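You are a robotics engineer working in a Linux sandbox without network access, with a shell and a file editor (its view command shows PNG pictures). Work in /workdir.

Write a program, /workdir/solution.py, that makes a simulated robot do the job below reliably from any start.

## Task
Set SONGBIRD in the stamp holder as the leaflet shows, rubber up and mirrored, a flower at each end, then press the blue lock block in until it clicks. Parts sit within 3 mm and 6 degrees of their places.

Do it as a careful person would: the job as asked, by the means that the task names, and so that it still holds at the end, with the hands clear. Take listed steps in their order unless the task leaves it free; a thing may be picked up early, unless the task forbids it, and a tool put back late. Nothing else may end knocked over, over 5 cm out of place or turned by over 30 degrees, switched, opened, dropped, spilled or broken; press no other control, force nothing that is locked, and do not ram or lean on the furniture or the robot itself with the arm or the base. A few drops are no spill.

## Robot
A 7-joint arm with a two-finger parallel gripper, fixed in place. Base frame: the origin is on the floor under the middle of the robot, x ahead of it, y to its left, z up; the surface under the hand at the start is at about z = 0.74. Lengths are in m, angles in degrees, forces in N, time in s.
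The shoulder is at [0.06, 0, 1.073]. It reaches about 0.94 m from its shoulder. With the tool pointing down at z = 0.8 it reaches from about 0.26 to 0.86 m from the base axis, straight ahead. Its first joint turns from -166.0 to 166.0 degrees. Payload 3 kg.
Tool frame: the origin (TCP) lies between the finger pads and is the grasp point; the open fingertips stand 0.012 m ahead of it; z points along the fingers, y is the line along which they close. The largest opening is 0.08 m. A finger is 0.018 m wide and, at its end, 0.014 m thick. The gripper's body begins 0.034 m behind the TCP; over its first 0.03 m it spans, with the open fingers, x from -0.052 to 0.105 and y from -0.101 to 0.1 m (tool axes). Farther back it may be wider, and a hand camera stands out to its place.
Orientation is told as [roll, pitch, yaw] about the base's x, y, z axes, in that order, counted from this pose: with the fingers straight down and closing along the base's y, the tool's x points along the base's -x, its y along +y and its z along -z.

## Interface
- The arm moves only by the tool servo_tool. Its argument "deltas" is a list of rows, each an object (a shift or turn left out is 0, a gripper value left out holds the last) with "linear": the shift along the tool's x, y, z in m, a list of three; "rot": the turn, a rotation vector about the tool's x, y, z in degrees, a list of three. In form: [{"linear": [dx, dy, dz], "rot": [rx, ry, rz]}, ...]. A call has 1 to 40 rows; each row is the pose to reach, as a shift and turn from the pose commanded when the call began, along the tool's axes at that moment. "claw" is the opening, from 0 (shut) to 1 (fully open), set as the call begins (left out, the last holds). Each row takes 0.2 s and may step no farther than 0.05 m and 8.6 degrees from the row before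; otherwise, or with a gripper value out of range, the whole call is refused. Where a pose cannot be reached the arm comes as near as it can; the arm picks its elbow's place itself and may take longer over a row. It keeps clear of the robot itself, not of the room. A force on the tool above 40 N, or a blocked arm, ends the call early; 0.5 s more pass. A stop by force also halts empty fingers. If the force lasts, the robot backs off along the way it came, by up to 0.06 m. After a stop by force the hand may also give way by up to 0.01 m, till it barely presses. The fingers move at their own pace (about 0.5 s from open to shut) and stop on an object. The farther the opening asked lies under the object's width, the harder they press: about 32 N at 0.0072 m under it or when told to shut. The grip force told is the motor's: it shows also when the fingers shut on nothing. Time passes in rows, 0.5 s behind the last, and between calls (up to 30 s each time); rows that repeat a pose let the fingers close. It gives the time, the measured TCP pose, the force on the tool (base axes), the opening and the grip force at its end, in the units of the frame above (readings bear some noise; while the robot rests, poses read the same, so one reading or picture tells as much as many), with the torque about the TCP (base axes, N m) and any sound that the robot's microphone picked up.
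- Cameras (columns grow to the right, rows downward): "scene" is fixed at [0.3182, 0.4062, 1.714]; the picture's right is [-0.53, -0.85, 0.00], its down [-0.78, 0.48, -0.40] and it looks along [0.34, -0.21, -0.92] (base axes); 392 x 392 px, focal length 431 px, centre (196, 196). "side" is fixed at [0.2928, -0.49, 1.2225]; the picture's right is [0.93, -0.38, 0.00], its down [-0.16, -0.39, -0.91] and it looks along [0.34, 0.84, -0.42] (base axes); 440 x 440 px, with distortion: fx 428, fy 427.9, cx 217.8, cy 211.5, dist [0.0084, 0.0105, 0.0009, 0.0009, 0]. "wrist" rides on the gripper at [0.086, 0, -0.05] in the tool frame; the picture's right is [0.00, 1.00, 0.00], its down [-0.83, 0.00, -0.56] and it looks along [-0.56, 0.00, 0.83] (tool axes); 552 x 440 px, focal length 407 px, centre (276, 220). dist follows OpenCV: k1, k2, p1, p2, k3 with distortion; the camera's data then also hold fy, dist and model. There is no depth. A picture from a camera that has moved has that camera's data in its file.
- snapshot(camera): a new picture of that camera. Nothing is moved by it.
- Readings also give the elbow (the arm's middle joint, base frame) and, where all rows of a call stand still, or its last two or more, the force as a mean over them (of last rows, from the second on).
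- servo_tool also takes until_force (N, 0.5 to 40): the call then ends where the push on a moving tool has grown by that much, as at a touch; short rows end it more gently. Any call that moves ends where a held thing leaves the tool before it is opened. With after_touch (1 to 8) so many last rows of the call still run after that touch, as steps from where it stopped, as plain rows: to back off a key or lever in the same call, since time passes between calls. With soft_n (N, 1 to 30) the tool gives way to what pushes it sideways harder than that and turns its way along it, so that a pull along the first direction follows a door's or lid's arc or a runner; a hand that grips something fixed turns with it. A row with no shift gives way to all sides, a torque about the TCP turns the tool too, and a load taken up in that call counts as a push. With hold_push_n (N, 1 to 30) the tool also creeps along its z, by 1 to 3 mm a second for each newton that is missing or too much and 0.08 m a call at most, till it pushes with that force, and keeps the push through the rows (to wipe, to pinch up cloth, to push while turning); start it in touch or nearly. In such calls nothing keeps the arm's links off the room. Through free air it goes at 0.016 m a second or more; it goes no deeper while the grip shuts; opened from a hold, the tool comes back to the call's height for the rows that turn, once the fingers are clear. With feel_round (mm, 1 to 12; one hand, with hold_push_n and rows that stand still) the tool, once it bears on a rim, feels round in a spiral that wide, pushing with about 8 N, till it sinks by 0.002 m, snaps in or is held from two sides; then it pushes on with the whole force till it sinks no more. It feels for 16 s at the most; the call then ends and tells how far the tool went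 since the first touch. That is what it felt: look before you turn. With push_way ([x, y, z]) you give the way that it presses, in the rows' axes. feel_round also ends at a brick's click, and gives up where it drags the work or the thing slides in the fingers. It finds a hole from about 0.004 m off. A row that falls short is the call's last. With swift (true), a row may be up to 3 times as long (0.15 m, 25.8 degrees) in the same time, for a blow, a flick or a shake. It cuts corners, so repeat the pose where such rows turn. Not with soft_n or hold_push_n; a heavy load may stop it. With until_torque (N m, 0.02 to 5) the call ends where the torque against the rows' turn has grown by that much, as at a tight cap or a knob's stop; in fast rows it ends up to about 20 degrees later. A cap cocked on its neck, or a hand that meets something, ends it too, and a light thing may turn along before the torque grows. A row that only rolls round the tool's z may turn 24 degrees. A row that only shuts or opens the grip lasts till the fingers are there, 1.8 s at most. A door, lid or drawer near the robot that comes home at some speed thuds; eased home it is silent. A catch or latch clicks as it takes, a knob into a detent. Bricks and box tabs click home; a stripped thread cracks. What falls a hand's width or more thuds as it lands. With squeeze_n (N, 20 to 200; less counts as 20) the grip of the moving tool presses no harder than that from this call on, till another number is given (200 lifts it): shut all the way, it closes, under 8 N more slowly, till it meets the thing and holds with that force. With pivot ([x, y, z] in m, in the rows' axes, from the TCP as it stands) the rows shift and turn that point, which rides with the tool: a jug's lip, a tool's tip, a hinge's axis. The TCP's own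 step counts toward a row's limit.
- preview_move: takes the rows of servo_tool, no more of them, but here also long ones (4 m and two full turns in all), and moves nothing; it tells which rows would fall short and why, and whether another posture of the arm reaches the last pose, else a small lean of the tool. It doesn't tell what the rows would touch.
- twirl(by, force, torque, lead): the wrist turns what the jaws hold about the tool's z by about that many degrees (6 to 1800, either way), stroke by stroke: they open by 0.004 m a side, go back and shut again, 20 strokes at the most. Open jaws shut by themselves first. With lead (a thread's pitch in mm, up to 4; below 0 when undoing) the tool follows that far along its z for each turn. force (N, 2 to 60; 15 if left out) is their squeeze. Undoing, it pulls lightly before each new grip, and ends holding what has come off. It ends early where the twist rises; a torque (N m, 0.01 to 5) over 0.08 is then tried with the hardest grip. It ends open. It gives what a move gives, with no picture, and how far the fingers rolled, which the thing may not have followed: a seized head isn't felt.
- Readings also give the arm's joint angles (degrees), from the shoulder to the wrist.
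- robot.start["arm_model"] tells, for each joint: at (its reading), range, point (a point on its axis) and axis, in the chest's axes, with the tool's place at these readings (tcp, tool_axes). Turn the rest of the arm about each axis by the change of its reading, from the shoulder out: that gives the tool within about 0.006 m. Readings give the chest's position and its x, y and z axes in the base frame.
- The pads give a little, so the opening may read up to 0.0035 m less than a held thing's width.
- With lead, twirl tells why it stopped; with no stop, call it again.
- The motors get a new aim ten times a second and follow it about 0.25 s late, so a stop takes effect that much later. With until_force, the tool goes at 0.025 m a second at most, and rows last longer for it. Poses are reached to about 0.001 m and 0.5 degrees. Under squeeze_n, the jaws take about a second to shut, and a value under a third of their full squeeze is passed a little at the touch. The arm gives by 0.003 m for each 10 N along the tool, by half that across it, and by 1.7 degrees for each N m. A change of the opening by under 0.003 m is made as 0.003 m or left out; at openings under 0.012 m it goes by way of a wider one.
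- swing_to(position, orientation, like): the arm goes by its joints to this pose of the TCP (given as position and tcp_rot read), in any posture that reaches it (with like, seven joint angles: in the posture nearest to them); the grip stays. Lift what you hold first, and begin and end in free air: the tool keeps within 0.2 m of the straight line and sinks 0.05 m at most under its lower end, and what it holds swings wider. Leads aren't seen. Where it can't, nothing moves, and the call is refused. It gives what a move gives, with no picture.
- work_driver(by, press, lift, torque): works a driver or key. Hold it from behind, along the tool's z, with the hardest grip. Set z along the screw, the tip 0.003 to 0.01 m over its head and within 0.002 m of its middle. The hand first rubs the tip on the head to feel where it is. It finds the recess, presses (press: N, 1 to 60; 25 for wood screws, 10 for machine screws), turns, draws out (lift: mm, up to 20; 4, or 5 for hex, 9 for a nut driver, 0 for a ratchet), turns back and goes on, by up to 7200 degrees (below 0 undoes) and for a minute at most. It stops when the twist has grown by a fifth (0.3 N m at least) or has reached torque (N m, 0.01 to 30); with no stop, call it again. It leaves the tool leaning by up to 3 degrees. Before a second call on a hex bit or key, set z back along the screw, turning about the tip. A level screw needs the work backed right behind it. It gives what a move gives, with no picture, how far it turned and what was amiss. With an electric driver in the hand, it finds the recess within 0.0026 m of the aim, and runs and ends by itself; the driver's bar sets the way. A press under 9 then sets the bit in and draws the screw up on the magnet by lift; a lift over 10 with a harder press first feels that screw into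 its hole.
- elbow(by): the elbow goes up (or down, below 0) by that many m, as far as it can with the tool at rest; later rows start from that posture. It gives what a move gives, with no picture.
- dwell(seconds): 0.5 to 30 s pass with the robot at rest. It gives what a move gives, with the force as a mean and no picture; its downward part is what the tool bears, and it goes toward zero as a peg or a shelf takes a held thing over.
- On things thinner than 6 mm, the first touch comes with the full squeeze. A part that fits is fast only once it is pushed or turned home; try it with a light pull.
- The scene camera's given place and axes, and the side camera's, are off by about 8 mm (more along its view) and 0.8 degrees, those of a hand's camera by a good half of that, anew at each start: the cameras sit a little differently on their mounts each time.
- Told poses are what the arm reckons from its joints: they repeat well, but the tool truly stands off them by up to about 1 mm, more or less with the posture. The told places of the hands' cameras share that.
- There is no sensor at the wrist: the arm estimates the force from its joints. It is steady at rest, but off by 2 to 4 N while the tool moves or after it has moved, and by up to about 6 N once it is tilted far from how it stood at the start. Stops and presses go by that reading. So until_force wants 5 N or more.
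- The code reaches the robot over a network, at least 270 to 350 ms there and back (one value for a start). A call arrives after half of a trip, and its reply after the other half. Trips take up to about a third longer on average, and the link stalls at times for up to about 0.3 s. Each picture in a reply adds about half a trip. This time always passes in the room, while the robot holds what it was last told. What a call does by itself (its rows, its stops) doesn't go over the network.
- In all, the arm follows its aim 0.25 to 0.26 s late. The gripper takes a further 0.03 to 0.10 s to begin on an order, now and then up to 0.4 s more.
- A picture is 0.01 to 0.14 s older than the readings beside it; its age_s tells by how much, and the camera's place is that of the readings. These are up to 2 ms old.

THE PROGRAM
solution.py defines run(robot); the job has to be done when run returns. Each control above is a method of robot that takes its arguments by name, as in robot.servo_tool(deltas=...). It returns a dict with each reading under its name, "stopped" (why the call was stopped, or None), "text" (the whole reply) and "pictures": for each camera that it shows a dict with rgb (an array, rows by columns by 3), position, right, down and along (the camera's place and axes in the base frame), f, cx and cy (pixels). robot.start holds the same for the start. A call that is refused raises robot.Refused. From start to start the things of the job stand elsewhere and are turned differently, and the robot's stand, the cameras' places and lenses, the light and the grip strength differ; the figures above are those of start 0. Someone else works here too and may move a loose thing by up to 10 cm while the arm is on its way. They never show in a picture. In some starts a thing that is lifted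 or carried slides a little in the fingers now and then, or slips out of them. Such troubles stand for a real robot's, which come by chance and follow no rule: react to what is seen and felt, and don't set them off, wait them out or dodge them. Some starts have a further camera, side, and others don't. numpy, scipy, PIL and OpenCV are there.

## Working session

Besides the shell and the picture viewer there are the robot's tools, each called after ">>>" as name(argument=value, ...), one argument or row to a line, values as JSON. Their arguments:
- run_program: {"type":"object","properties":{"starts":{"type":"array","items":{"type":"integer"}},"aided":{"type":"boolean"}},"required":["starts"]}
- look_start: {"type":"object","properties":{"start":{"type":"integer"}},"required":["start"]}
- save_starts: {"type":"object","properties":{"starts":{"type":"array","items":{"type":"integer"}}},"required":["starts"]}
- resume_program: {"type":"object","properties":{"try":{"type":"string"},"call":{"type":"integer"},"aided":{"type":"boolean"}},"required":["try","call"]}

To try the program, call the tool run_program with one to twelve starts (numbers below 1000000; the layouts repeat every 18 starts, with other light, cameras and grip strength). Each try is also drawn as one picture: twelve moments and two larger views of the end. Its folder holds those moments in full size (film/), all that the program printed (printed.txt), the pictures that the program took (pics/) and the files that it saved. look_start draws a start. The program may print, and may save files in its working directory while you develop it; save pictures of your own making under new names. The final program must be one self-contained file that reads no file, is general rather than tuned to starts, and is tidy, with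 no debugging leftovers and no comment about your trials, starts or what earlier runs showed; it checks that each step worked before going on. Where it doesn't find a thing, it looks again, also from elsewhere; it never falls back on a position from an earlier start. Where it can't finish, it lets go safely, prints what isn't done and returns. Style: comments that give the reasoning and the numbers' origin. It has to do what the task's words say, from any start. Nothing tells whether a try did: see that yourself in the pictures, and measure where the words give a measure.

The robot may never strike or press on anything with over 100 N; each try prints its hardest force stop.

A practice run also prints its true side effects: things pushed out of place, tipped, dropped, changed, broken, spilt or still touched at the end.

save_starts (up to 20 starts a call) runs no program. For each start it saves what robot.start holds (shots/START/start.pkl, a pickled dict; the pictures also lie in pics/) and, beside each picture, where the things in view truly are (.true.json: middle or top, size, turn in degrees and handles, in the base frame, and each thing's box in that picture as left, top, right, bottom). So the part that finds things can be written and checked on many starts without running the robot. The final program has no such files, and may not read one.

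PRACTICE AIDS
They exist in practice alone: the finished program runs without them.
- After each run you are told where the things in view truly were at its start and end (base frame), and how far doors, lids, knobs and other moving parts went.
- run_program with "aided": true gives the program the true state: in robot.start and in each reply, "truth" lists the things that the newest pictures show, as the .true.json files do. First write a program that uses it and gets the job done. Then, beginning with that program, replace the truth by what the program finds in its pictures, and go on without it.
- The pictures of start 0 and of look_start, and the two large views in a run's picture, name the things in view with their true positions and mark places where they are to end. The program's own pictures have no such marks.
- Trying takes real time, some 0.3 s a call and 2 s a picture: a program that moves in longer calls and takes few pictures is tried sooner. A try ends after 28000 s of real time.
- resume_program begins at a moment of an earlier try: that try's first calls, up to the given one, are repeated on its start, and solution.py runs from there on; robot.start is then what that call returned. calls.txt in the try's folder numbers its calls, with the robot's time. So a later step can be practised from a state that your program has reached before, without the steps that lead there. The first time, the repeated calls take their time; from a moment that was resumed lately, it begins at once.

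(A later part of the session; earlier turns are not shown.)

>>> run_program(
  starts=[17,19,24,25,29,34,13,14,33],
  aided=true,
)

```text
start 17: the program ran to its end; ended at 601 s after 369 calls; force stops 0; side effects: none; picture: runs/018_start17/film.png
truly, at the start (base frame, m): brass stamp holder middle [0.557, 0.097, 0.763], turned 106.0 degrees; flower block middle [0.619, 0.397, 0.762], turned 164.0 degrees; letter d block middle [0.691, 0.222, 0.762], turned 78.0 degrees; letter r block middle [0.622, -0.125, 0.762], turned 1.0 degrees; letter i block middle [0.723, 0.39, 0.762], turned -87.0 degrees; letter b block middle [0.808, 0.001, 0.762], turned 81.0 degrees; letter g block middle [0.8, -0.16, 0.762], turned -82.0 degrees; letter n block middle [0.632, 0.24, 0.762], turned 1.0 degrees; letter o block middle [0.671, -0.022, 0.762], turned 5.0 degrees; letter s block middle [0.693, 0.329, 0.762], turned -151.0 degrees; flower block middle [0.622, -0.18, 0.762], turned -139.0 degrees; blue lock block middle [0.735, -0.285, 0.761], turned 35.0 degrees
truly, at the end (base frame, m): brass stamp holder middle [0.557, 0.097, 0.763], turned 106.0 degrees; flower block middle [0.539, 0.159, 0.78], turned 106.0 degrees; letter d block middle [0.576, 0.03, 0.78], turned 107.0 degrees; letter r block middle [0.572, 0.047, 0.78], turned 106.0 degrees; letter i block middle [0.567, 0.06, 0.78], turned 106.0 degrees; letter b block middle [0.564, 0.074, 0.78], turned 106.0 degrees; letter g block middle [0.558, 0.092, 0.78], turned 107.0 degrees; letter n block middle [0.553, 0.108, 0.78], turned 106.0 degrees; letter o block middle [0.549, 0.126, 0.78], turned 106.0 degrees; letter s block middle [0.543, 0.143, 0.78], turned 106.0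 degrees; flower block middle [0.581, 0.014, 0.78], turned -74.0 degrees; blue lock block middle [0.534, 0.177, 0.779], turned 106.0 degrees; word stamp project board middle [0.673, 0.12, 0.747], turned -90.0 degrees; letter a block middle [0.643, 0.345, 0.762], turned -90.0 degrees; letter e block middle [0.723, -0.09, 0.762], turned -89.0 degrees; letter t block middle [0.723, 0.45, 0.762], turned -94.0 degrees
O is not where it was
O slipped out of the fingers
Done: SONGBIRD is set and the lock block has clicked.

start 19: the program ran to its end; ended at 1160 s after 596 calls; force stops 0; side effects: none; picture: runs/018_start19/film.png
truly, at the start (base frame, m): brass stamp holder middle [0.586, 0.165, 0.762], turned 176.0 degrees; flower block middle [0.643, 0.455, 0.762], turned -93.0 degrees; letter d block middle [0.756, 0.329, 0.762], turned 133.0 degrees; letter r block middle [0.643, -0.055, 0.762], turned -91.0 degrees; letter i block middle [0.819, 0.431, 0.762], turned 31.0 degrees; letter b block middle [0.809, 0.008, 0.762], turned -81.0 degrees; letter g block middle [0.825, -0.12, 0.762], turned 99.0 degrees; letter n block middle [0.707, 0.276, 0.762], turned 53.0 degrees; letter o block middle [0.629, -0.016, 0.762], turned -63.0 degrees; letter s block middle [0.723, 0.38, 0.762], turned -94.0 degrees; flower block middle [0.629, -0.144, 0.762], turned 89.0 degrees; blue lock block middle [0.762, -0.247, 0.761], turned 74.0 degrees; letter e block middle [0.723, -0.04, 0.762], turned -89.0 degrees; word stamp project board middle [0.673, 0.17, 0.747], turned -90.0 degrees
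truly, at the end (base frame, m): brass stamp holder middle [0.625, 0.166, 0.763], turned 175.0 degrees; flower block middle [0.711, 0.159, 0.78], turned -5.0 degrees; letter d block middle [0.695, 0.16, 0.78], turned 175.0 degrees; letter r block middle [0.678, 0.161, 0.78], turned 175.0 degrees; letter i block middle [0.663, 0.162, 0.78], turned 175.0 degrees; letter b block middle [0.649, 0.164, 0.78], turned 175.0 degrees; letter g block middle [0.632, 0.165, 0.78], turned 175.0 degrees; letter n block middle [0.614, 0.167, 0.78], turned 175.0 degrees; letter o block middle [0.597, 0.168, 0.78], turned 175.0 degrees; letter s block middle [0.579, 0.169, 0.78], turned 175.0 degrees; flower block middle [0.563, 0.171, 0.78], turned 175.0 degrees; blue lock block middle [0.572, 0.05, 0.761], turned -4.0 degrees; word stamp project board middle [0.673, 0.17, 0.747], turned -90.0 degrees; letter a block middle [0.643, 0.395, 0.762], turned -90.0 degrees; word stamp leaflet middle [0.943, 0.17, 0.873], turned -90.0 degrees; letter t block middle [0.723, 0.5, 0.762], turned -94.0 degrees
N is not where it was
lock slipped out of the fingers
found no way to grip flower
found no way to grip flower
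found no way to grip flower
found no way to grip flower
found no way to grip flower
found no way to grip flower
Not done: not in place are flower, lock.
Not done: the lock block has not clicked.

start 24: the program ran to its end; ended at 767 s after 424 calls; force stops 0; side effects: none; picture: runs/018_start24/film.png
truly, at the start (base frame, m): brass stamp holder middle [0.567, 0.25, 0.763], turned 43.0 degrees; flower block middle [0.64, 0.49, 0.762], turned -33.0 degrees; letter d block middle [0.759, 0.292, 0.762], turned 77.0 degrees; letter r block middle [0.67, -0.026, 0.762], turned 44.0 degrees; letter i block middle [0.808, 0.464, 0.762], turned 41.0 degrees; letter b block middle [0.742, 0.084, 0.762], turned -123.0 degrees; letter g block middle [0.797, -0.088, 0.762], turned -137.0 degrees; letter n block middle [0.666, 0.384, 0.762], turned 96.0 degrees; letter o block middle [0.63, 0.091, 0.762], turned 39.0 degrees; letter s block middle [0.711, 0.431, 0.762], turned -93.0 degrees; flower block middle [0.653, -0.12, 0.762], turned 99.0 degrees; blue lock block middle [0.768, -0.171, 0.761], turned -123.0 degrees
truly, at the end (base frame, m): brass stamp holder middle [0.567, 0.25, 0.763], turned 43.0 degrees; flower block middle [0.504, 0.191, 0.78], turned 43.0 degrees; letter d block middle [0.516, 0.202, 0.78], turned 43.0 degrees; letter r block middle [0.529, 0.214, 0.78], turned 43.0 degrees; letter i block middle [0.54, 0.224, 0.78], turned 43.0 degrees; letter b block middle [0.55, 0.234, 0.78], turned 43.0 degrees; letter g block middle [0.563, 0.246, 0.78], turned 43.0 degrees; letter n block middle [0.576, 0.258, 0.78], turned 43.0 degrees; letter o block middle [0.589, 0.27, 0.78], turned 43.0 degrees; letter s block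 middle [0.601, 0.282, 0.78], turned 43.0 degrees; flower block middle [0.613, 0.293, 0.78], turned 43.0 degrees; blue lock block middle [0.628, 0.306, 0.779], turned -137.0 degrees; word stamp project board middle [0.666, 0.22, 0.747], turned -89.0 degrees; letter a block middle [0.631, 0.444, 0.762], turned -89.0 degrees; letter e block middle [0.721, 0.011, 0.762], turned -88.0 degrees; word stamp leaflet middle [0.945, 0.151, 0.873], turned -89.0 degrees
S slipped out of the fingers
S slipped out of the fingers
flower slipped out of the fingers
Done: SONGBIRD is set and the lock block has clicked.

start 25: the program ran to its end; ended at 820 s after 497 calls; force stops 0; side effects: none; picture: runs/018_start25/film.png
truly, at the start (base frame, m): brass stamp holder middle [0.526, 0.237, 0.762], turned 11.0 degrees; flower block middle [0.654, 0.491, 0.762], turned -46.0 degrees; letter d block middle [0.747, 0.342, 0.762], turned -165.0 degrees; letter r block middle [0.623, 0.027, 0.762], turned 39.0 degrees; letter i block middle [0.723, 0.49, 0.762], turned -87.0 degrees; letter b block middle [0.761, 0.138, 0.762], turned -6.0 degrees; letter g block middle [0.813, -0.059, 0.762], turned 48.0 degrees; letter n block middle [0.678, 0.338, 0.762], turned -122.0 degrees; letter o block middle [0.644, 0.102, 0.762], turned -51.0 degrees; letter s block middle [0.748, 0.435, 0.762], turned -85.0 degrees; flower block middle [0.664, -0.044, 0.762], turned 34.0 degrees; blue lock block middle [0.741, -0.157, 0.761], turned 32.0 degrees; letter a block middle [0.643, 0.445, 0.762], turned -90.0 degrees
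truly, at the end (base frame, m): brass stamp holder middle [0.546, 0.238, 0.762], turned 11.0 degrees; flower block middle [0.461, 0.22, 0.778], turned 11.0 degrees; letter d block middle [0.477, 0.224, 0.778], turned 11.0 degrees; letter r block middle [0.494, 0.227, 0.778], turned 11.0 degrees; letter i block middle [0.508, 0.23, 0.778], turned 11.0 degrees; letter b block middle [0.523, 0.233, 0.779], turned 11.0 degrees; letter g block middle [0.54, 0.236, 0.779], turned 11.0 degrees; letter n block middle [0.557, 0.24, 0.779], turned 11.0 degrees; letter o block middle [0.575, 0.244, 0.779], turned 11.0 degrees; letter s block middle [0.592, 0.247, 0.78], turned 12.0 degrees; flower block middle [0.608, 0.25, 0.78], turned 11.0 degrees; blue lock block middle [0.627, 0.254, 0.779], turned 12.0 degrees; word stamp project board middle [0.673, 0.22, 0.747], turned -90.0 degrees; letter e block middle [0.723, 0.01, 0.762], turned -89.0 degrees; letter a block middle [0.643, 0.445, 0.762], turned -90.0 degrees; word stamp leaflet middle [0.943, 0.22, 0.873], turned -90.0 degrees
G did not go in
G did not go in
B slipped out of the fingers
Done: SONGBIRD is set and the lock block has clicked.

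start 29: the program ran to its end; ended at 780 s after 410 calls; force stops 0; side effects: none; picture: runs/018_start29/film.png
truly, at the start (base frame, m): brass stamp holder middle [0.552, 0.277, 0.763], turned 112.0 degrees; flower block middle [0.643, 0.555, 0.762], turned -93.0 degrees; letter d block middle [0.771, 0.33, 0.762], turned -171.0 degrees; letter r block middle [0.659, 0.049, 0.762], turned -64.0 degrees; letter i block middle [0.735, 0.53, 0.762], turned -102.0 degrees; letter b block middle [0.81, 0.125, 0.762], turned -133.0 degrees; letter g block middle [0.812, -0.041, 0.762], turned 128.0 degrees; letter n block middle [0.658, 0.41, 0.762], turned -100.0 degrees; letter o block middle [0.635, 0.091, 0.762], turned 42.0 degrees; letter s block middle [0.715, 0.468, 0.762], turned 4.0 degrees; flower block middle [0.689, -0.01, 0.762], turned -78.0 degrees; blue lock block middle [0.721, -0.127, 0.761], turned -174.0 degrees; letter e block middle [0.723, 0.06, 0.762], turned -89.0 degrees; word stamp project board middle [0.673, 0.27, 0.747], turned -90.0 degrees
truly, at the end (base frame, m): brass stamp holder middle [0.565, 0.281, 0.763], turned 112.0 degrees; flower block middle [0.542, 0.34, 0.78], turned -69.0 degrees; letter d block middle [0.591, 0.216, 0.78], turned 112.0 degrees; letter r block middle [0.585, 0.232, 0.78], turned 112.0 degrees; letter i block middle [0.58, 0.245, 0.78], turned 112.0 degrees; letter b block middle [0.574, 0.258, 0.78], turned 112.0 degrees; letter g block middle [0.568, 0.275, 0.78], turned 111.0 degrees; letter n block middle [0.561, 0.292, 0.78], turned 112.0 degrees; letter o block middle [0.555, 0.309, 0.78], turned 111.0 degrees; letter s block middle [0.548, 0.325, 0.78], turned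 111.0 degrees; flower block middle [0.597, 0.2, 0.78], turned -68.0 degrees; blue lock block middle [0.535, 0.358, 0.779], turned 111.0 degrees; letter a block middle [0.643, 0.495, 0.762], turned -90.0 degrees; word stamp project board middle [0.673, 0.27, 0.747], turned -90.0 degrees; letter t block middle [0.723, 0.6, 0.762], turned -94.0 degrees; word stamp leaflet middle [0.951, 0.262, 0.873], turned -90.0 degrees
Done: SONGBIRD is set and the lock block has clicked.

start 34: the program ran to its end; ended at 684 s after 382 calls; force stops 0; side effects: none; picture: runs/018_start34/film.png
truly, at the start (base frame, m): brass stamp holder middle [0.541, 0.244, 0.763], turned -111.0 degrees; flower block middle [0.655, 0.5, 0.762], turned 127.0 degrees; letter d block middle [0.769, 0.306, 0.762], turned -3.0 degrees; letter r block middle [0.636, -0.012, 0.762], turned -103.0 degrees; letter i block middle [0.785, 0.464, 0.762], turned 157.0 degrees; letter b block middle [0.663, 0.043, 0.762], turned 107.0 degrees; letter g block middle [0.676, -0.059, 0.762], turned -91.0 degrees; letter n block middle [0.656, 0.398, 0.762], turned 88.0 degrees; letter o block middle [0.647, 0.128, 0.762], turned -24.0 degrees; letter s block middle [0.711, 0.412, 0.762], turned -5.0 degrees; flower block middle [0.63, -0.081, 0.762], turned -97.0 degrees; blue lock block middle [0.707, -0.13, 0.761], turned -161.0 degrees; word stamp project board middle [0.639, 0.213, 0.747], turned -93.0 degrees; letter a block middle [0.62, 0.44, 0.762], turned -93.0 degrees
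truly, at the end (base frame, m): brass stamp holder middle [0.541, 0.244, 0.763], turned -111.0 degrees; flower block middle [0.572, 0.325, 0.78], turned 69.0 degrees; letter d block middle [0.566, 0.31, 0.78], turned -111.0 degrees; letter r block middle [0.56, 0.294, 0.78], turned -111.0 degrees; letter i block middle [0.555, 0.28, 0.78], turned -111.0 degrees; letter b block middle [0.55, 0.267, 0.78], turned -111.0 degrees; letter g block middle [0.544, 0.25, 0.78], turned -111.0 degrees; letter n block middle [0.537, 0.233, 0.78], turned -111.0 degrees; letter o block middle [0.53, 0.216, 0.78], turned -111.0 degrees; letter s block middle [0.524, 0.2, 0.78], turned -111.0 degrees; flower block middle [0.518, 0.185, 0.78], turned -111.0 degrees; blue lock block middle [0.511, 0.167, 0.779], turned -111.0 degrees; letter a block middle [0.62, 0.44, 0.762], turned -93.0 degrees; word stamp project board middle [0.639, 0.213, 0.747], turned -93.0 degrees; letter t block middle [0.705, 0.541, 0.762], turned -97.0 degrees; letter e block middle [0.679, 0.001, 0.762], turned -92.0 degrees
Done: SONGBIRD is set and the lock block has clicked.

start 13: the program ran to its end; ended at 769 s after 433 calls; force stops 0; side effects: none; picture: runs/018_start13/film.png
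truly, at the start (base frame, m): brass stamp holder middle [0.446, 0.433, 0.763], turned -38.0 degrees; flower block middle [0.31, 0.67, 0.762], turned -48.0 degrees; letter d block middle [0.52, 0.605, 0.762], turned -77.0 degrees; letter r block middle [0.685, 0.309, 0.762], turned -9.0 degrees; letter i block middle [0.441, 0.792, 0.762], turned -126.0 degrees; letter b block middle [0.65, 0.436, 0.762], turned -18.0 degrees; letter g block middle [0.777, 0.299, 0.762], turned -149.0 degrees; letter n block middle [0.443, 0.548, 0.762], turned -148.0 degrees; letter o block middle [0.631, 0.373, 0.762], turned 56.0 degrees; letter s block middle [0.487, 0.721, 0.762], turned -63.0 degrees; flower block middle [0.735, 0.213, 0.762], turned -97.0 degrees; blue lock block middle [0.808, 0.255, 0.761], turned -168.0 degrees; letter a block middle [0.352, 0.628, 0.762], turned -45.0 degrees; word stamp project board middle [0.532, 0.49, 0.747], turned -45.0 degrees; letter t block middle [0.334, 0.759, 0.762], turned -49.0 degrees
truly, at the end (base frame, m): brass stamp holder middle [0.446, 0.434, 0.763], turned -38.0 degrees; flower block middle [0.497, 0.394, 0.78], turned -37.0 degrees; letter d block middle [0.391, 0.476, 0.78], turned -38.0 degrees; letter r block middle [0.405, 0.466, 0.78], turned -38.0 degrees; letter i block middle [0.416, 0.457, 0.78], turned -38.0 degrees; letter b block middle [0.427, 0.448, 0.78], turned -38.0 degrees; letter g block middle [0.441, 0.438, 0.78], turned -38.0 degrees; letter n block middle [0.456, 0.427, 0.78], turned -38.0 degrees; letter o block middle [0.47, 0.415, 0.78], turned -37.0 degrees; letter s block middle [0.484, 0.404, 0.78], turned -37.0 degrees; flower block middle [0.378, 0.487, 0.78], turned -38.0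 degrees; blue lock block middle [0.512, 0.383, 0.779], turned 143.0 degrees; word stamp project board middle [0.533, 0.49, 0.747], turned -45.0 degrees; letter a block middle [0.352, 0.628, 0.762], turned -45.0 degrees; letter t block middle [0.335, 0.759, 0.762], turned -49.0 degrees; word stamp leaflet middle [0.723, 0.681, 0.873], turned -45.0 degrees
I is not where it was
the fingers met something beside I
Not done: not in place are N, O, S, flower, lock.

start 14: the program ran to its end; ended at 635 s after 354 calls; force stops 0; side effects: none; picture: runs/018_start14/film.png
truly, at the start (base frame, m): brass stamp holder middle [0.548, 0.158, 0.763], turned 124.0 degrees; flower block middle [0.641, 0.462, 0.762], turned -95.0 degrees; letter d block middle [0.794, 0.348, 0.762], turned 97.0 degrees; letter r block middle [0.639, -0.053, 0.762], turned -173.0 degrees; letter i block middle [0.717, 0.424, 0.762], turned -86.0 degrees; letter b block middle [0.744, 0.06, 0.762], turned -10.0 degrees; letter g block middle [0.708, -0.145, 0.762], turned 80.0 degrees; letter n block middle [0.672, 0.265, 0.762], turned 20.0 degrees; letter o block middle [0.67, 0.008, 0.762], turned -156.0 degrees; letter s block middle [0.719, 0.385, 0.762], turned -96.0 degrees; flower block middle [0.656, -0.133, 0.762], turned -124.0 degrees; blue lock block middle [0.759, -0.233, 0.761], turned -143.0 degrees
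truly, at the end (base frame, m): brass stamp holder middle [0.577, 0.159, 0.763], turned 123.0 degrees; flower block middle [0.625, 0.088, 0.78], turned -57.0 degrees; letter d block middle [0.616, 0.101, 0.78], turned 123.0 degrees; letter r block middle [0.606, 0.116, 0.78], turned 123.0 degrees; letter i block middle [0.598, 0.128, 0.78], turned 123.0 degrees; letter b block middle [0.59, 0.14, 0.78], turned 123.0 degrees; letter g block middle [0.58, 0.155, 0.78], turned 123.0 degrees; letter n block middle [0.571, 0.169, 0.78], turned 123.0 degrees; letter o block middle [0.561, 0.184, 0.78], turned 123.0 degrees; letter s block middle [0.551, 0.199, 0.78], turned 123.0 degrees; flower block middle [0.542, 0.212, 0.78], turned -57.0 degrees; blue lock block middle [0.531, 0.229, 0.779], turned -57.0 degrees; word stamp project board middle [0.663, 0.177, 0.747], turned -92.0 degrees; letter a block middle [0.639, 0.402, 0.762], turned -92.0 degrees; letter t block middle [0.722, 0.505, 0.762], turned -96.0 degrees; letter e block middle [0.708, -0.035, 0.762], turned -91.0 degrees
G slipped out of the fingers
lock slipped out of the fingers
Done: SONGBIRD is set and the lock block has clicked.

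start 33: the program ran to its end; ended at 500 s after 302 calls; force stops 0; side effects: none; picture: runs/018_start33/film.png
truly, at the start (base frame, m): brass stamp holder middle [0.666, 0.125, 0.763], turned 179.0 degrees; flower block middle [0.693, 0.355, 0.762], turned -93.0 degrees; letter d block middle [0.751, 0.201, 0.762], turned -101.0 degrees; letter r block middle [0.687, -0.17, 0.762], turned -107.0 degrees; letter i block middle [0.807, 0.318, 0.762], turned -14.0 degrees; letter b block middle [0.781, -0.042, 0.762], turned -165.0 degrees; letter g block middle [0.733, -0.192, 0.762], turned -10.0 degrees; letter n block middle [0.684, 0.189, 0.762], turned 57.0 degrees; letter o block middle [0.693, -0.095, 0.762], turned -89.0 degrees; letter s block middle [0.773, 0.28, 0.762], turned -94.0 degrees; flower block middle [0.693, -0.215, 0.762], turned -88.0 degrees; blue lock block middle [0.796, -0.247, 0.761], turned -179.0 degrees
truly, at the end (base frame, m): brass stamp holder middle [0.666, 0.125, 0.763], turned 179.0 degrees; flower block middle [0.602, 0.126, 0.78], turned 180.0 degrees; letter d block middle [0.736, 0.125, 0.78], turned 179.0 degrees; letter r block middle [0.719, 0.124, 0.78], turned 179.0 degrees; letter i block middle [0.704, 0.125, 0.78], turned 179.0 degrees; letter b block middle [0.69, 0.125, 0.78], turned 179.0 degrees; letter g block middle [0.672, 0.125, 0.78], turned 179.0 degrees; letter n block middle [0.654, 0.125, 0.78], turned 179.0 degrees; letter o block middle [0.636, 0.125, 0.78], turned 179.0 degrees; letter s block middle [0.619, 0.126, 0.78], turned 179.0 degrees; flower block middle [0.752, 0.124, 0.78], turned 179.0 degrees; blue lock block middle [0.583, 0.126, 0.779], turned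 180.0 degrees; word stamp project board middle [0.723, 0.07, 0.747], turned -90.0 degrees; letter e block middle [0.773, -0.14, 0.762], turned -89.0 degrees; word stamp leaflet middle [0.996, 0.101, 0.873], turned -91.0 degrees; letter a block middle [0.693, 0.295, 0.762], turned -90.0 degrees
Done: SONGBIRD is set and the lock block has clicked.
```

```bash
cd /workdir/dev; python3 rep.py 18
```

```text
018_start13 cpu 35.26 Not done | #109 I is not where it was; #125 the fingers met something beside I; odd; tumbled I 0.62 0.66 t176.1]; odd; tumbled I 0.36 1.0 t168.8]; odd; tumbled I 0.88 0.81 t89.7]; #423 snap 22; #432 ROW BAD from 6
018_start14 cpu 24.34 Done: SO | shift; #165 G slipped out of the fingers; #257 slid 0,5,0; #301 lock slipped out of the fingers; tumbled lock 0.92 0.95 t0.2]; #334 slid 0,2,-0; #344 snap 22
018_start17 cpu 19.61 Done: SO | #231 O is not where it was; #238 O slipped out of the fingers; odd; #359 snap 22
018_start19 cpu 133.2 Not done | odd; tumbled G 0.44 1.0 t168.2]; odd; tumbled G 0.49 0.21 t151.5]; shift; #80 slid 0,3,-0; #215 slid 0,2,0; #261 N is not where it was; #369 lock slipped out of the fingers; tumbled lock 0.83 0.95 t90.9]; tumbled lock 0.99 0.94 t0.4]; #450 ROW BAD from 9; odd; tumbled flower 0.63 0.11 t108.3]; odd; tumbled flower 0.53 0.19 t138.9]; odd; tumbled flower 0.49 0.94 t152.5]; odd; tumbled flower 0.54 0.36 t66.5]; odd; tumbled flower 0.7 0.25 t119.7]; tumbled lock 0.87 0.95 t0.5]; leaflet; #569 found no way to grip flower; #574 found no way to grip flower; #579 found no way to grip flower; #584 found no way to grip flower; #589 found no way to grip flower; #594 found no way to grip flower
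018_start24 cpu 31.37 Done: SO | odd; tumbled I 0.38 1.0 t127.5]; odd; FLIP; #292 S slipped out of the fingers; #304 S slipped out of the fingers; odd; #360 flower slipped out of the fingers; #399 slid 0,2,-0; #413 snap 30
018_start25 cpu 29.10 Done: SO | shift; #215 G did not go in; #252 G did not go in; #265 ROW BAD from 4; #273 thud; #273 B slipped out of the fingers; #315 slid 0,2,-0; #487 snap 22
018_start29 cpu 71.42 Done: SO | odd; tumbled O 0.32 1.0 t167.6]; tumbled I 0.35 1.0 t129.3]; tumbled S 0.3 1.0 t173.3]; tumbled G 0.32 1.0 t100.8]; odd; tumbled O 0.38 1.0 t135.1]; tumbled G 0.4 1.0 t131.2]; odd; tumbled O 0.39 0.96 t126.1]; tumbled G 0.32 1.0 t99.4]; odd; shift; #400 snap 22
018_start33 cpu 16.99 Done: SO | #293 snap 15
018_start34 cpu 31.51 Done: SO | odd; tumbled I 0.4 0.97 t134.7]; odd; tumbled I 0.34 1.0 t129.7]; odd; #372 snap 22
```

```bash
cd /workdir/dev; wc -l p1.py p2.py p3.py p4.py harness.py lab.py; cat build.sh; cat p1.py
```

```text
   263 p1.py
   459 p2.py
   191 p3.py
   842 p4.py
    52 harness.py
    67 lab.py
  1874 total
#!/bin/bash
cd /workdir/dev
if [ "$1" = final ]; then cat p1.py p2.py p3.py p4.py | grep -v '# DEV$' > ../solution.py; else cat p1.py p2.py p3.py p4.py harness.py $2 > ../solution.py; fi
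python3 -m py_compile ../solution.py && rm -rf ../__pycache__
"""Sets SONGBIRD in the stamp holder, a flower at each end, and presses the lock block home.

The scene camera only tells where the mat lies. All else is measured with the wrist camera, by
fitting the edges of each thing's shape to its pictures. The trough leaves 0.45 mm a side, so the
camera's true seat on the hand is worked out first, and each part is measured in the fingers, in
the same picture as the trough, before it is lowered.

Lengths are in m and angles in degrees unless a name or a factor MM says otherwise.
"""
import functools
import itertools
from collections import namedtuple

import cv2
import numpy as np
from scipy.ndimage import gaussian_filter1d, map_coordinates
from scipy.spatial import ConvexHull
from scipy.spatial.transform import Rotation

MM = 0.001
DEG = np.pi / 180
UP = np.array([0.0, 0.0, 1.0])


class Trouble(Exception):
    """A step did not work out: look again and try anew."""


# ------------------------------------------------------------------------------------ geometry

def turn(axes, degrees):
    return Rotation.from_euler(axes, degrees, degrees=True).as_matrix()


def spin(vector):
    """The rotation matrix of a rotation vector (radians)."""
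    return cv2.Rodrigues(np.array(vector, float))[0]


def spin_of(R):
    return Rotation.from_matrix(R).as_rotvec()


def wrap(degrees):
    return (degrees + 180) % 360 - 180


def norm(v):
    return np.linalg.norm(v, axis=-1)


def unit(v):
    return v / np.maximum(norm(v), 1e-12)[..., None]


def grid(*axes):
    """All combinations of the values given for each axis, as rows."""
    return np.array(list(itertools.product(*axes)), float)


class Pose:
    """A frame: its origin p and its axes, the columns of R. Calling it maps points out of it."""

    def __init__(self, p=(0, 0, 0), R=np.eye(3)):
        self.p, self.R = np.array(p, float), np.array(R, float)

    def __call__(self, points):
        return np.asarray(points) @ self.R.T + self.p

    def __matmul__(self, other):
        return Pose(self(other.p), self.R @ other.R)

    def inv(self):
        return Pose(-self.p @ self.R, self.R.T)

    def shifted(self, by):
        return Pose(self.p + by, self.R)

    def at_height(self, z):
        return Pose([self.p[0], self.p[1], z], self.R)

    def nudged(self, step, axes):
        """Shifted by step[:3] and turned in place by step[3:] (radians), both in the given axes."""
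        return Pose(self.p + axes @ step[:3], spin(axes @ step[3:]) @ self.R)

    def step_to(self, other, axes):
        """The step that nudges this pose into the other."""
        return np.r_[(other.p - self.p) @ axes, spin_of(other.R @ self.R.T) @ axes]

    def near(self, other, length, degrees):
        step = self.step_to(other, np.eye(3))
        return norm(step[:3]) < length and norm(step[3:]) < degrees * DEG

    @property
    def yaw(self):
        return np.arctan2(self.R[1, 0], self.R[0, 0]) / DEG

    @property
    def tilt(self):
        return np.arccos(np.clip(self.R[2, 2], -1, 1)) / DEG


class Box:
    """A block of space between two corners in a frame."""

    def __init__(self, frame, low, high):
        self.pose = frame @ Pose((np.array(low) + high) / 2)
        self.half = (np.array(high) - low) / 2

    def corners(self):
        return self.pose(grid((-1, 1), (-1, 1), (-1, 1)) * self.half)

    def distance(self, points):
        """How far the points lie outside; below 0 inside."""
        out = abs((points - self.pose.p) @ self.pose.R) - self.half
        return norm(np.maximum(out, 0)) + np.minimum(out.max(-1), 0)

    def cuts(self, eye, points, share):
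        """Whether the rays from the eye to the points meet the box within that share of their way."""
        start, way = (eye - self.pose.p) @ self.pose.R, (points - eye) @ self.pose.R
        way = np.where(abs(way) < 1e-9, 1e-9, way)
        a, b = (-self.half - start) / way, (self.half - start) / way
        enter, leave = np.minimum(a, b).max(-1), np.maximum(a, b).min(-1)
        return (enter < leave) & (enter < share) & (leave > 0)


def along_loop(corners, step):
    """Points spread along a closed line of 3-D corners, and the line's direction at each."""
    sides = np.roll(corners, -1, 0) - corners
    counts = np.round(norm(sides) / step).astype(int)
    side = np.repeat(np.arange(len(corners)), counts)
    share = np.concatenate([(np.arange(n) + 0.5) / n for n in counts if n])
    return corners[side] + sides[side] * share[:, None], unit(sides[side])


def rectangle(half_x, half_y, z=0.0):
    return np.array([[-half_x, -half_y, z], [half_x, -half_y, z], [half_x, half_y, z], [-half_x, half_y, z]])


# ------------------------------------------------------------------------------------ the things
# All sizes were measured in calibrated close-ups of the kit.

# The leaflet's order of setting, from the plain end of the trough to the end marked LOCK. The
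# rubber is mirrored, so the word runs backwards; the letters' feet point to the label's side.
ROW = ['flower', *reversed('SONGBIRD'), 'flower', 'lock']

# A block's frame: the middle of its body, x along the word, y to the letter's head, z to the rubber.
WIDTHS = {'flower': 15.4, 'A': 18.4, 'B': 17.1, 'D': 17.2, 'E': 16.0, 'G': 18.3, 'I': 11.0, 'N': 16.7,
          'O': 18.7, 'R': 17.7, 'S': 16.6, 'T': 17.0, 'lock': 22.0}            # mm; A, E, T are spares
HALF_LENGTH, HALF_HEIGHT, RUBBER_TOP = 13 * MM, 12 * MM, 13.7 * MM
# These look (nearly) alike when turned half round. The small letter printed on the foot's face tells.
TWO_WAY = ('I', 'N', 'O', 'S')

# The rubber's outlines from above, in 0.1 mm: counter-clockwise, then any holes, clockwise.
GLYPHS = {
    'flower': '-42,-62 -27,-63 -13,-56 0,-42 13,-56 27,-63 42,-62 55,-55 62,-42 63,-27 56,-13 42,0 56,13 '
              '63,27 62,42 55,55 42,62 27,63 13,56 0,42 -13,56 -27,63 -42,62 -55,55 -62,42 -63,27 -56,13 '
              '-42,0 -56,-13 -63,-27 -62,-42 -55,-55',
    'A': '-77,-99 -47,-99 -31,-50 31,-50 47,-99 77,-99 19,99 -19,99 / -20,-15 0,48 20,-15',
    'B': '71,-99 71,99 -17,99 -39,92 -55,78 -61,63 -61,36 -53,18 -40,5 -54,-3 -65,-15 -72,-38 -67,-68 '
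         '-55,-85 -38,-96 -24,-99 / 39,-68 -15,-68 -30,-63 -38,-49 -37,-30 -28,-17 -7,-12 39,-12 / '
         '38,19 -8,19 -21,24 -27,36 -26,57 -18,66 -1,69 38,69',
    'D': '72,-99 72,99 6,99 -19,94 -43,81 -58,62 -71,19 -70,-21 -58,-61 -40,-84 -22,-94 -4,-99 / '
         '39,-67 4,-67 -12,-62 -24,-51 -31,-38 -39,-12 -38,18 -28,45 -10,62 0,66 39,66',
    'E': '66,-99 66,99 -61,99 -61,68 31,68 31,18 -55,18 -55,-14 31,-14 31,-67 -66,-67 -66,-99',
    'G': '20,-98 43,-87 64,-64 75,-31 77,-4 75,30 65,62 43,87 12,99 -24,98 -41,92 -61,77 -74,50 -46,40 '
         '-36,55 -14,67 4,68 25,58 39,40 44,3 38,-37 25,-57 8,-66 -23,-65 -47,-54 -47,-24 -10,-24 -10,4 '
         '-77,4 -77,-69 -55,-87 -24,-98',
    'I': '-17,-99 17,-99 17,99 -17,99',
    'N': '-69,-99 -32,-99 39,37 39,-99 69,-99 69,99 32,99 -39,-37 -39,99 -69,99',
    'O': '15,-99 45,-86 63,-66 78,-22 78,22 63,66 45,86 15,99 -15,99 -45,86 -63,66 -78,22 -78,-22 -63,-66 '
         '-45,-86 -15,-99 / 0,-68 -20,-63 -36,-48 -46,-15 -46,15 -36,48 -20,63 0,68 20,63 36,48 46,15 '
         '46,-15 36,-48 20,-63',
    'R': '-73,-99 -38,-99 0,-23 41,-23 41,-99 73,-99 73,99 -26,98 -43,90 -58,76 -66,56 -64,20 -54,0 '
         '-33,-17 / 40,10 -11,10 -23,13 -31,22 -33,48 -22,64 -7,68 40,68',
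    'S': '41,-92 55,-81 68,-49 39,-43 34,-54 21,-66 7,-70 -15,-69 -31,-60 -36,-50 -35,-36 -23,-22 33,-4 '
         '54,14 60,27 61,58 53,77 37,91 13,98 -30,95 -50,84 -63,53 -34,47 -27,60 -7,71 9,71 25,62 29,44 '
         '17,26 -32,11 -57,-5 -67,-24 -67,-60 -58,-79 -41,-93 -22,-98 22,-99',
    'T': '-17,-99 17,-99 17,67 71,67 71,99 -71,99 -71,67 -17,67',
}

# The holder's frame: the middle of the brass rim's top, x to the LOCK end, the label on the -y side.
RIM_HALF = (100.35 * MM, 19.6 * MM)
TROUGH_END, TROUGH_DEPTH, PIN_X = 94.55 * MM, 10 * MM, 82.85 * MM
BASE_LOW, BASE_HIGH = np.array([-112, -34, -28]) * MM, np.array([112, 34, -12]) * MM
LABEL = grid(np.linspace(74, 91, 9), np.linspace(-31, -23, 5), [-12]) * MM
PLAY = 0.2 * MM     # a block's share of the 3 mm by which the trough is longer than the row

# The mat's frame: the middle of its top, x away from the robot.
MAT_HALF, MAT_THICKNESS, TABLE_Z = (0.155, 0.42), 9 * MM, 0.74
RAILS = [((0.101, y, 0), (0.109, y + 0.24, 0.006)) for y in (-0.36, 0.12)]
# The leaflet, an A3 sheet, stands somewhere 15 mm or more behind the mat and leans back by 27
# degrees. The walls are farther than 0.17 m behind the mat and 0.19 m from its ends.
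LEAFLET_FOOT, LEAFLET_HALF, LEAFLET_LEAN = 0.170, 0.21, 27
WALLS = [((0.325, -2, -1), (1, 2, 2)), ((-0.15, 0.61, -1), (1, 2, 2)), ((-0.15, -2, -1), (1, -0.61, 2))]


def place_in_row(index):
    """Where the part with that index belongs, in the holder's frame."""
    x = -TROUGH_END + (sum(WIDTHS[kind] for kind in ROW[:index]) + WIDTHS[ROW[index]] / 2) * MM
    return Pose([PIN_X if ROW[index] == 'lock' else x + (index + 1) * PLAY, 0, HALF_HEIGHT - TROUGH_DEPTH])


class Shape:
    """A kind of block: the corners and edges of its body and the outline of its rubber."""

    def __init__(self, kind):
        x, y, z = self.half = np.array([WIDTHS[kind] * MM / 2, HALF_LENGTH, HALF_HEIGHT])
        if kind == 'lock':
            # Its foot tapers by 2.5 mm a side over 6 mm, so that it wedges the row together.
            self.body = corners = np.r_[rectangle(x, y, z), rectangle(x, y, 6 * MM - z), rectangle(x - 2.5 * MM, y, -z)]
            self.top, self.loops = HALF_HEIGHT, []
        else:
            # The wood's edges are rounded; a 0.4 mm bevel gives the same outline.
            signs = grid((-1, 1), (-1, 1), (-1, 1))
            self.body = np.concatenate([signs * (self.half - 0.4 * MM * (1 - axis)) for axis in np.eye(3)])
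            corners, self.top = signs * (self.half - 0.2 * MM), RUBBER_TOP
            flat = [np.array([xy.split(',') for xy in loop.split()], float) for loop in GLYPHS[kind].split('/')]
            self.loops = [np.c_[loop * 0.1 * MM, np.full(len(loop), RUBBER_TOP)] for loop in flat]
            self.glyph, self.glyph_way = map(np.concatenate, zip(*(along_loop(c, 1.5 * MM) for c in self.loops)))
        # Each edge as its two ends and the normals of the two faces that meet there.
        hull = ConvexHull(corners)
        normals = hull.equations[:, :3]
        self.edges = np.array([[*corners[np.delete(hull.simplices[i], k)], normals[i], normals[j]]
                               for (i, k), j in np.ndenumerate(hull.neighbors) if i < j and normals[i] @ normals[j] < 0.99])

    def box(self, pose):
        return Box(pose, -self.half, [*self.half[:2], self.top])


SHAPES = {kind: Shape(kind) for kind in WIDTHS}


def resting_face(shape, up):
    """The outward normal of the face that a block falls on if the vertical runs so in its frame,
    and how far its middle is then towards tipping over, from 0 (flat) to 1 (on the balance)."""
    shares = abs(up) / shape.half
    most = shares.max(-1, keepdims=True)
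    return -np.sign(up) * (shares == most), np.median(shares, -1) / most[..., 0]


def settled(shape, pose, level):
    """The pose in which a block, let go like that, comes to lie on that level."""
    face = resting_face(shape, pose.R[2])[0]
    axis = np.cross(pose.R @ face, -UP)
    return Pose(pose.p, spin(unit(axis) * np.arcsin(norm(axis))) @ pose.R).at_height(level + abs(face) @ shape.half)


class Block:
    """A block as last seen. sure tells whether it is known which way round it is."""

    def __init__(self, kind, pose, sure=False, seen_from=np.inf):
        self.kind, self.pose, self.seen_from = kind, pose, seen_from
        self.sure = sure or kind not in TWO_WAY
        self.shape = SHAPES[kind]

    @property
    def box(self):
        return self.shape.box(self.pose)

    @property
    def upright(self):
        return self.pose.tilt < 12
```

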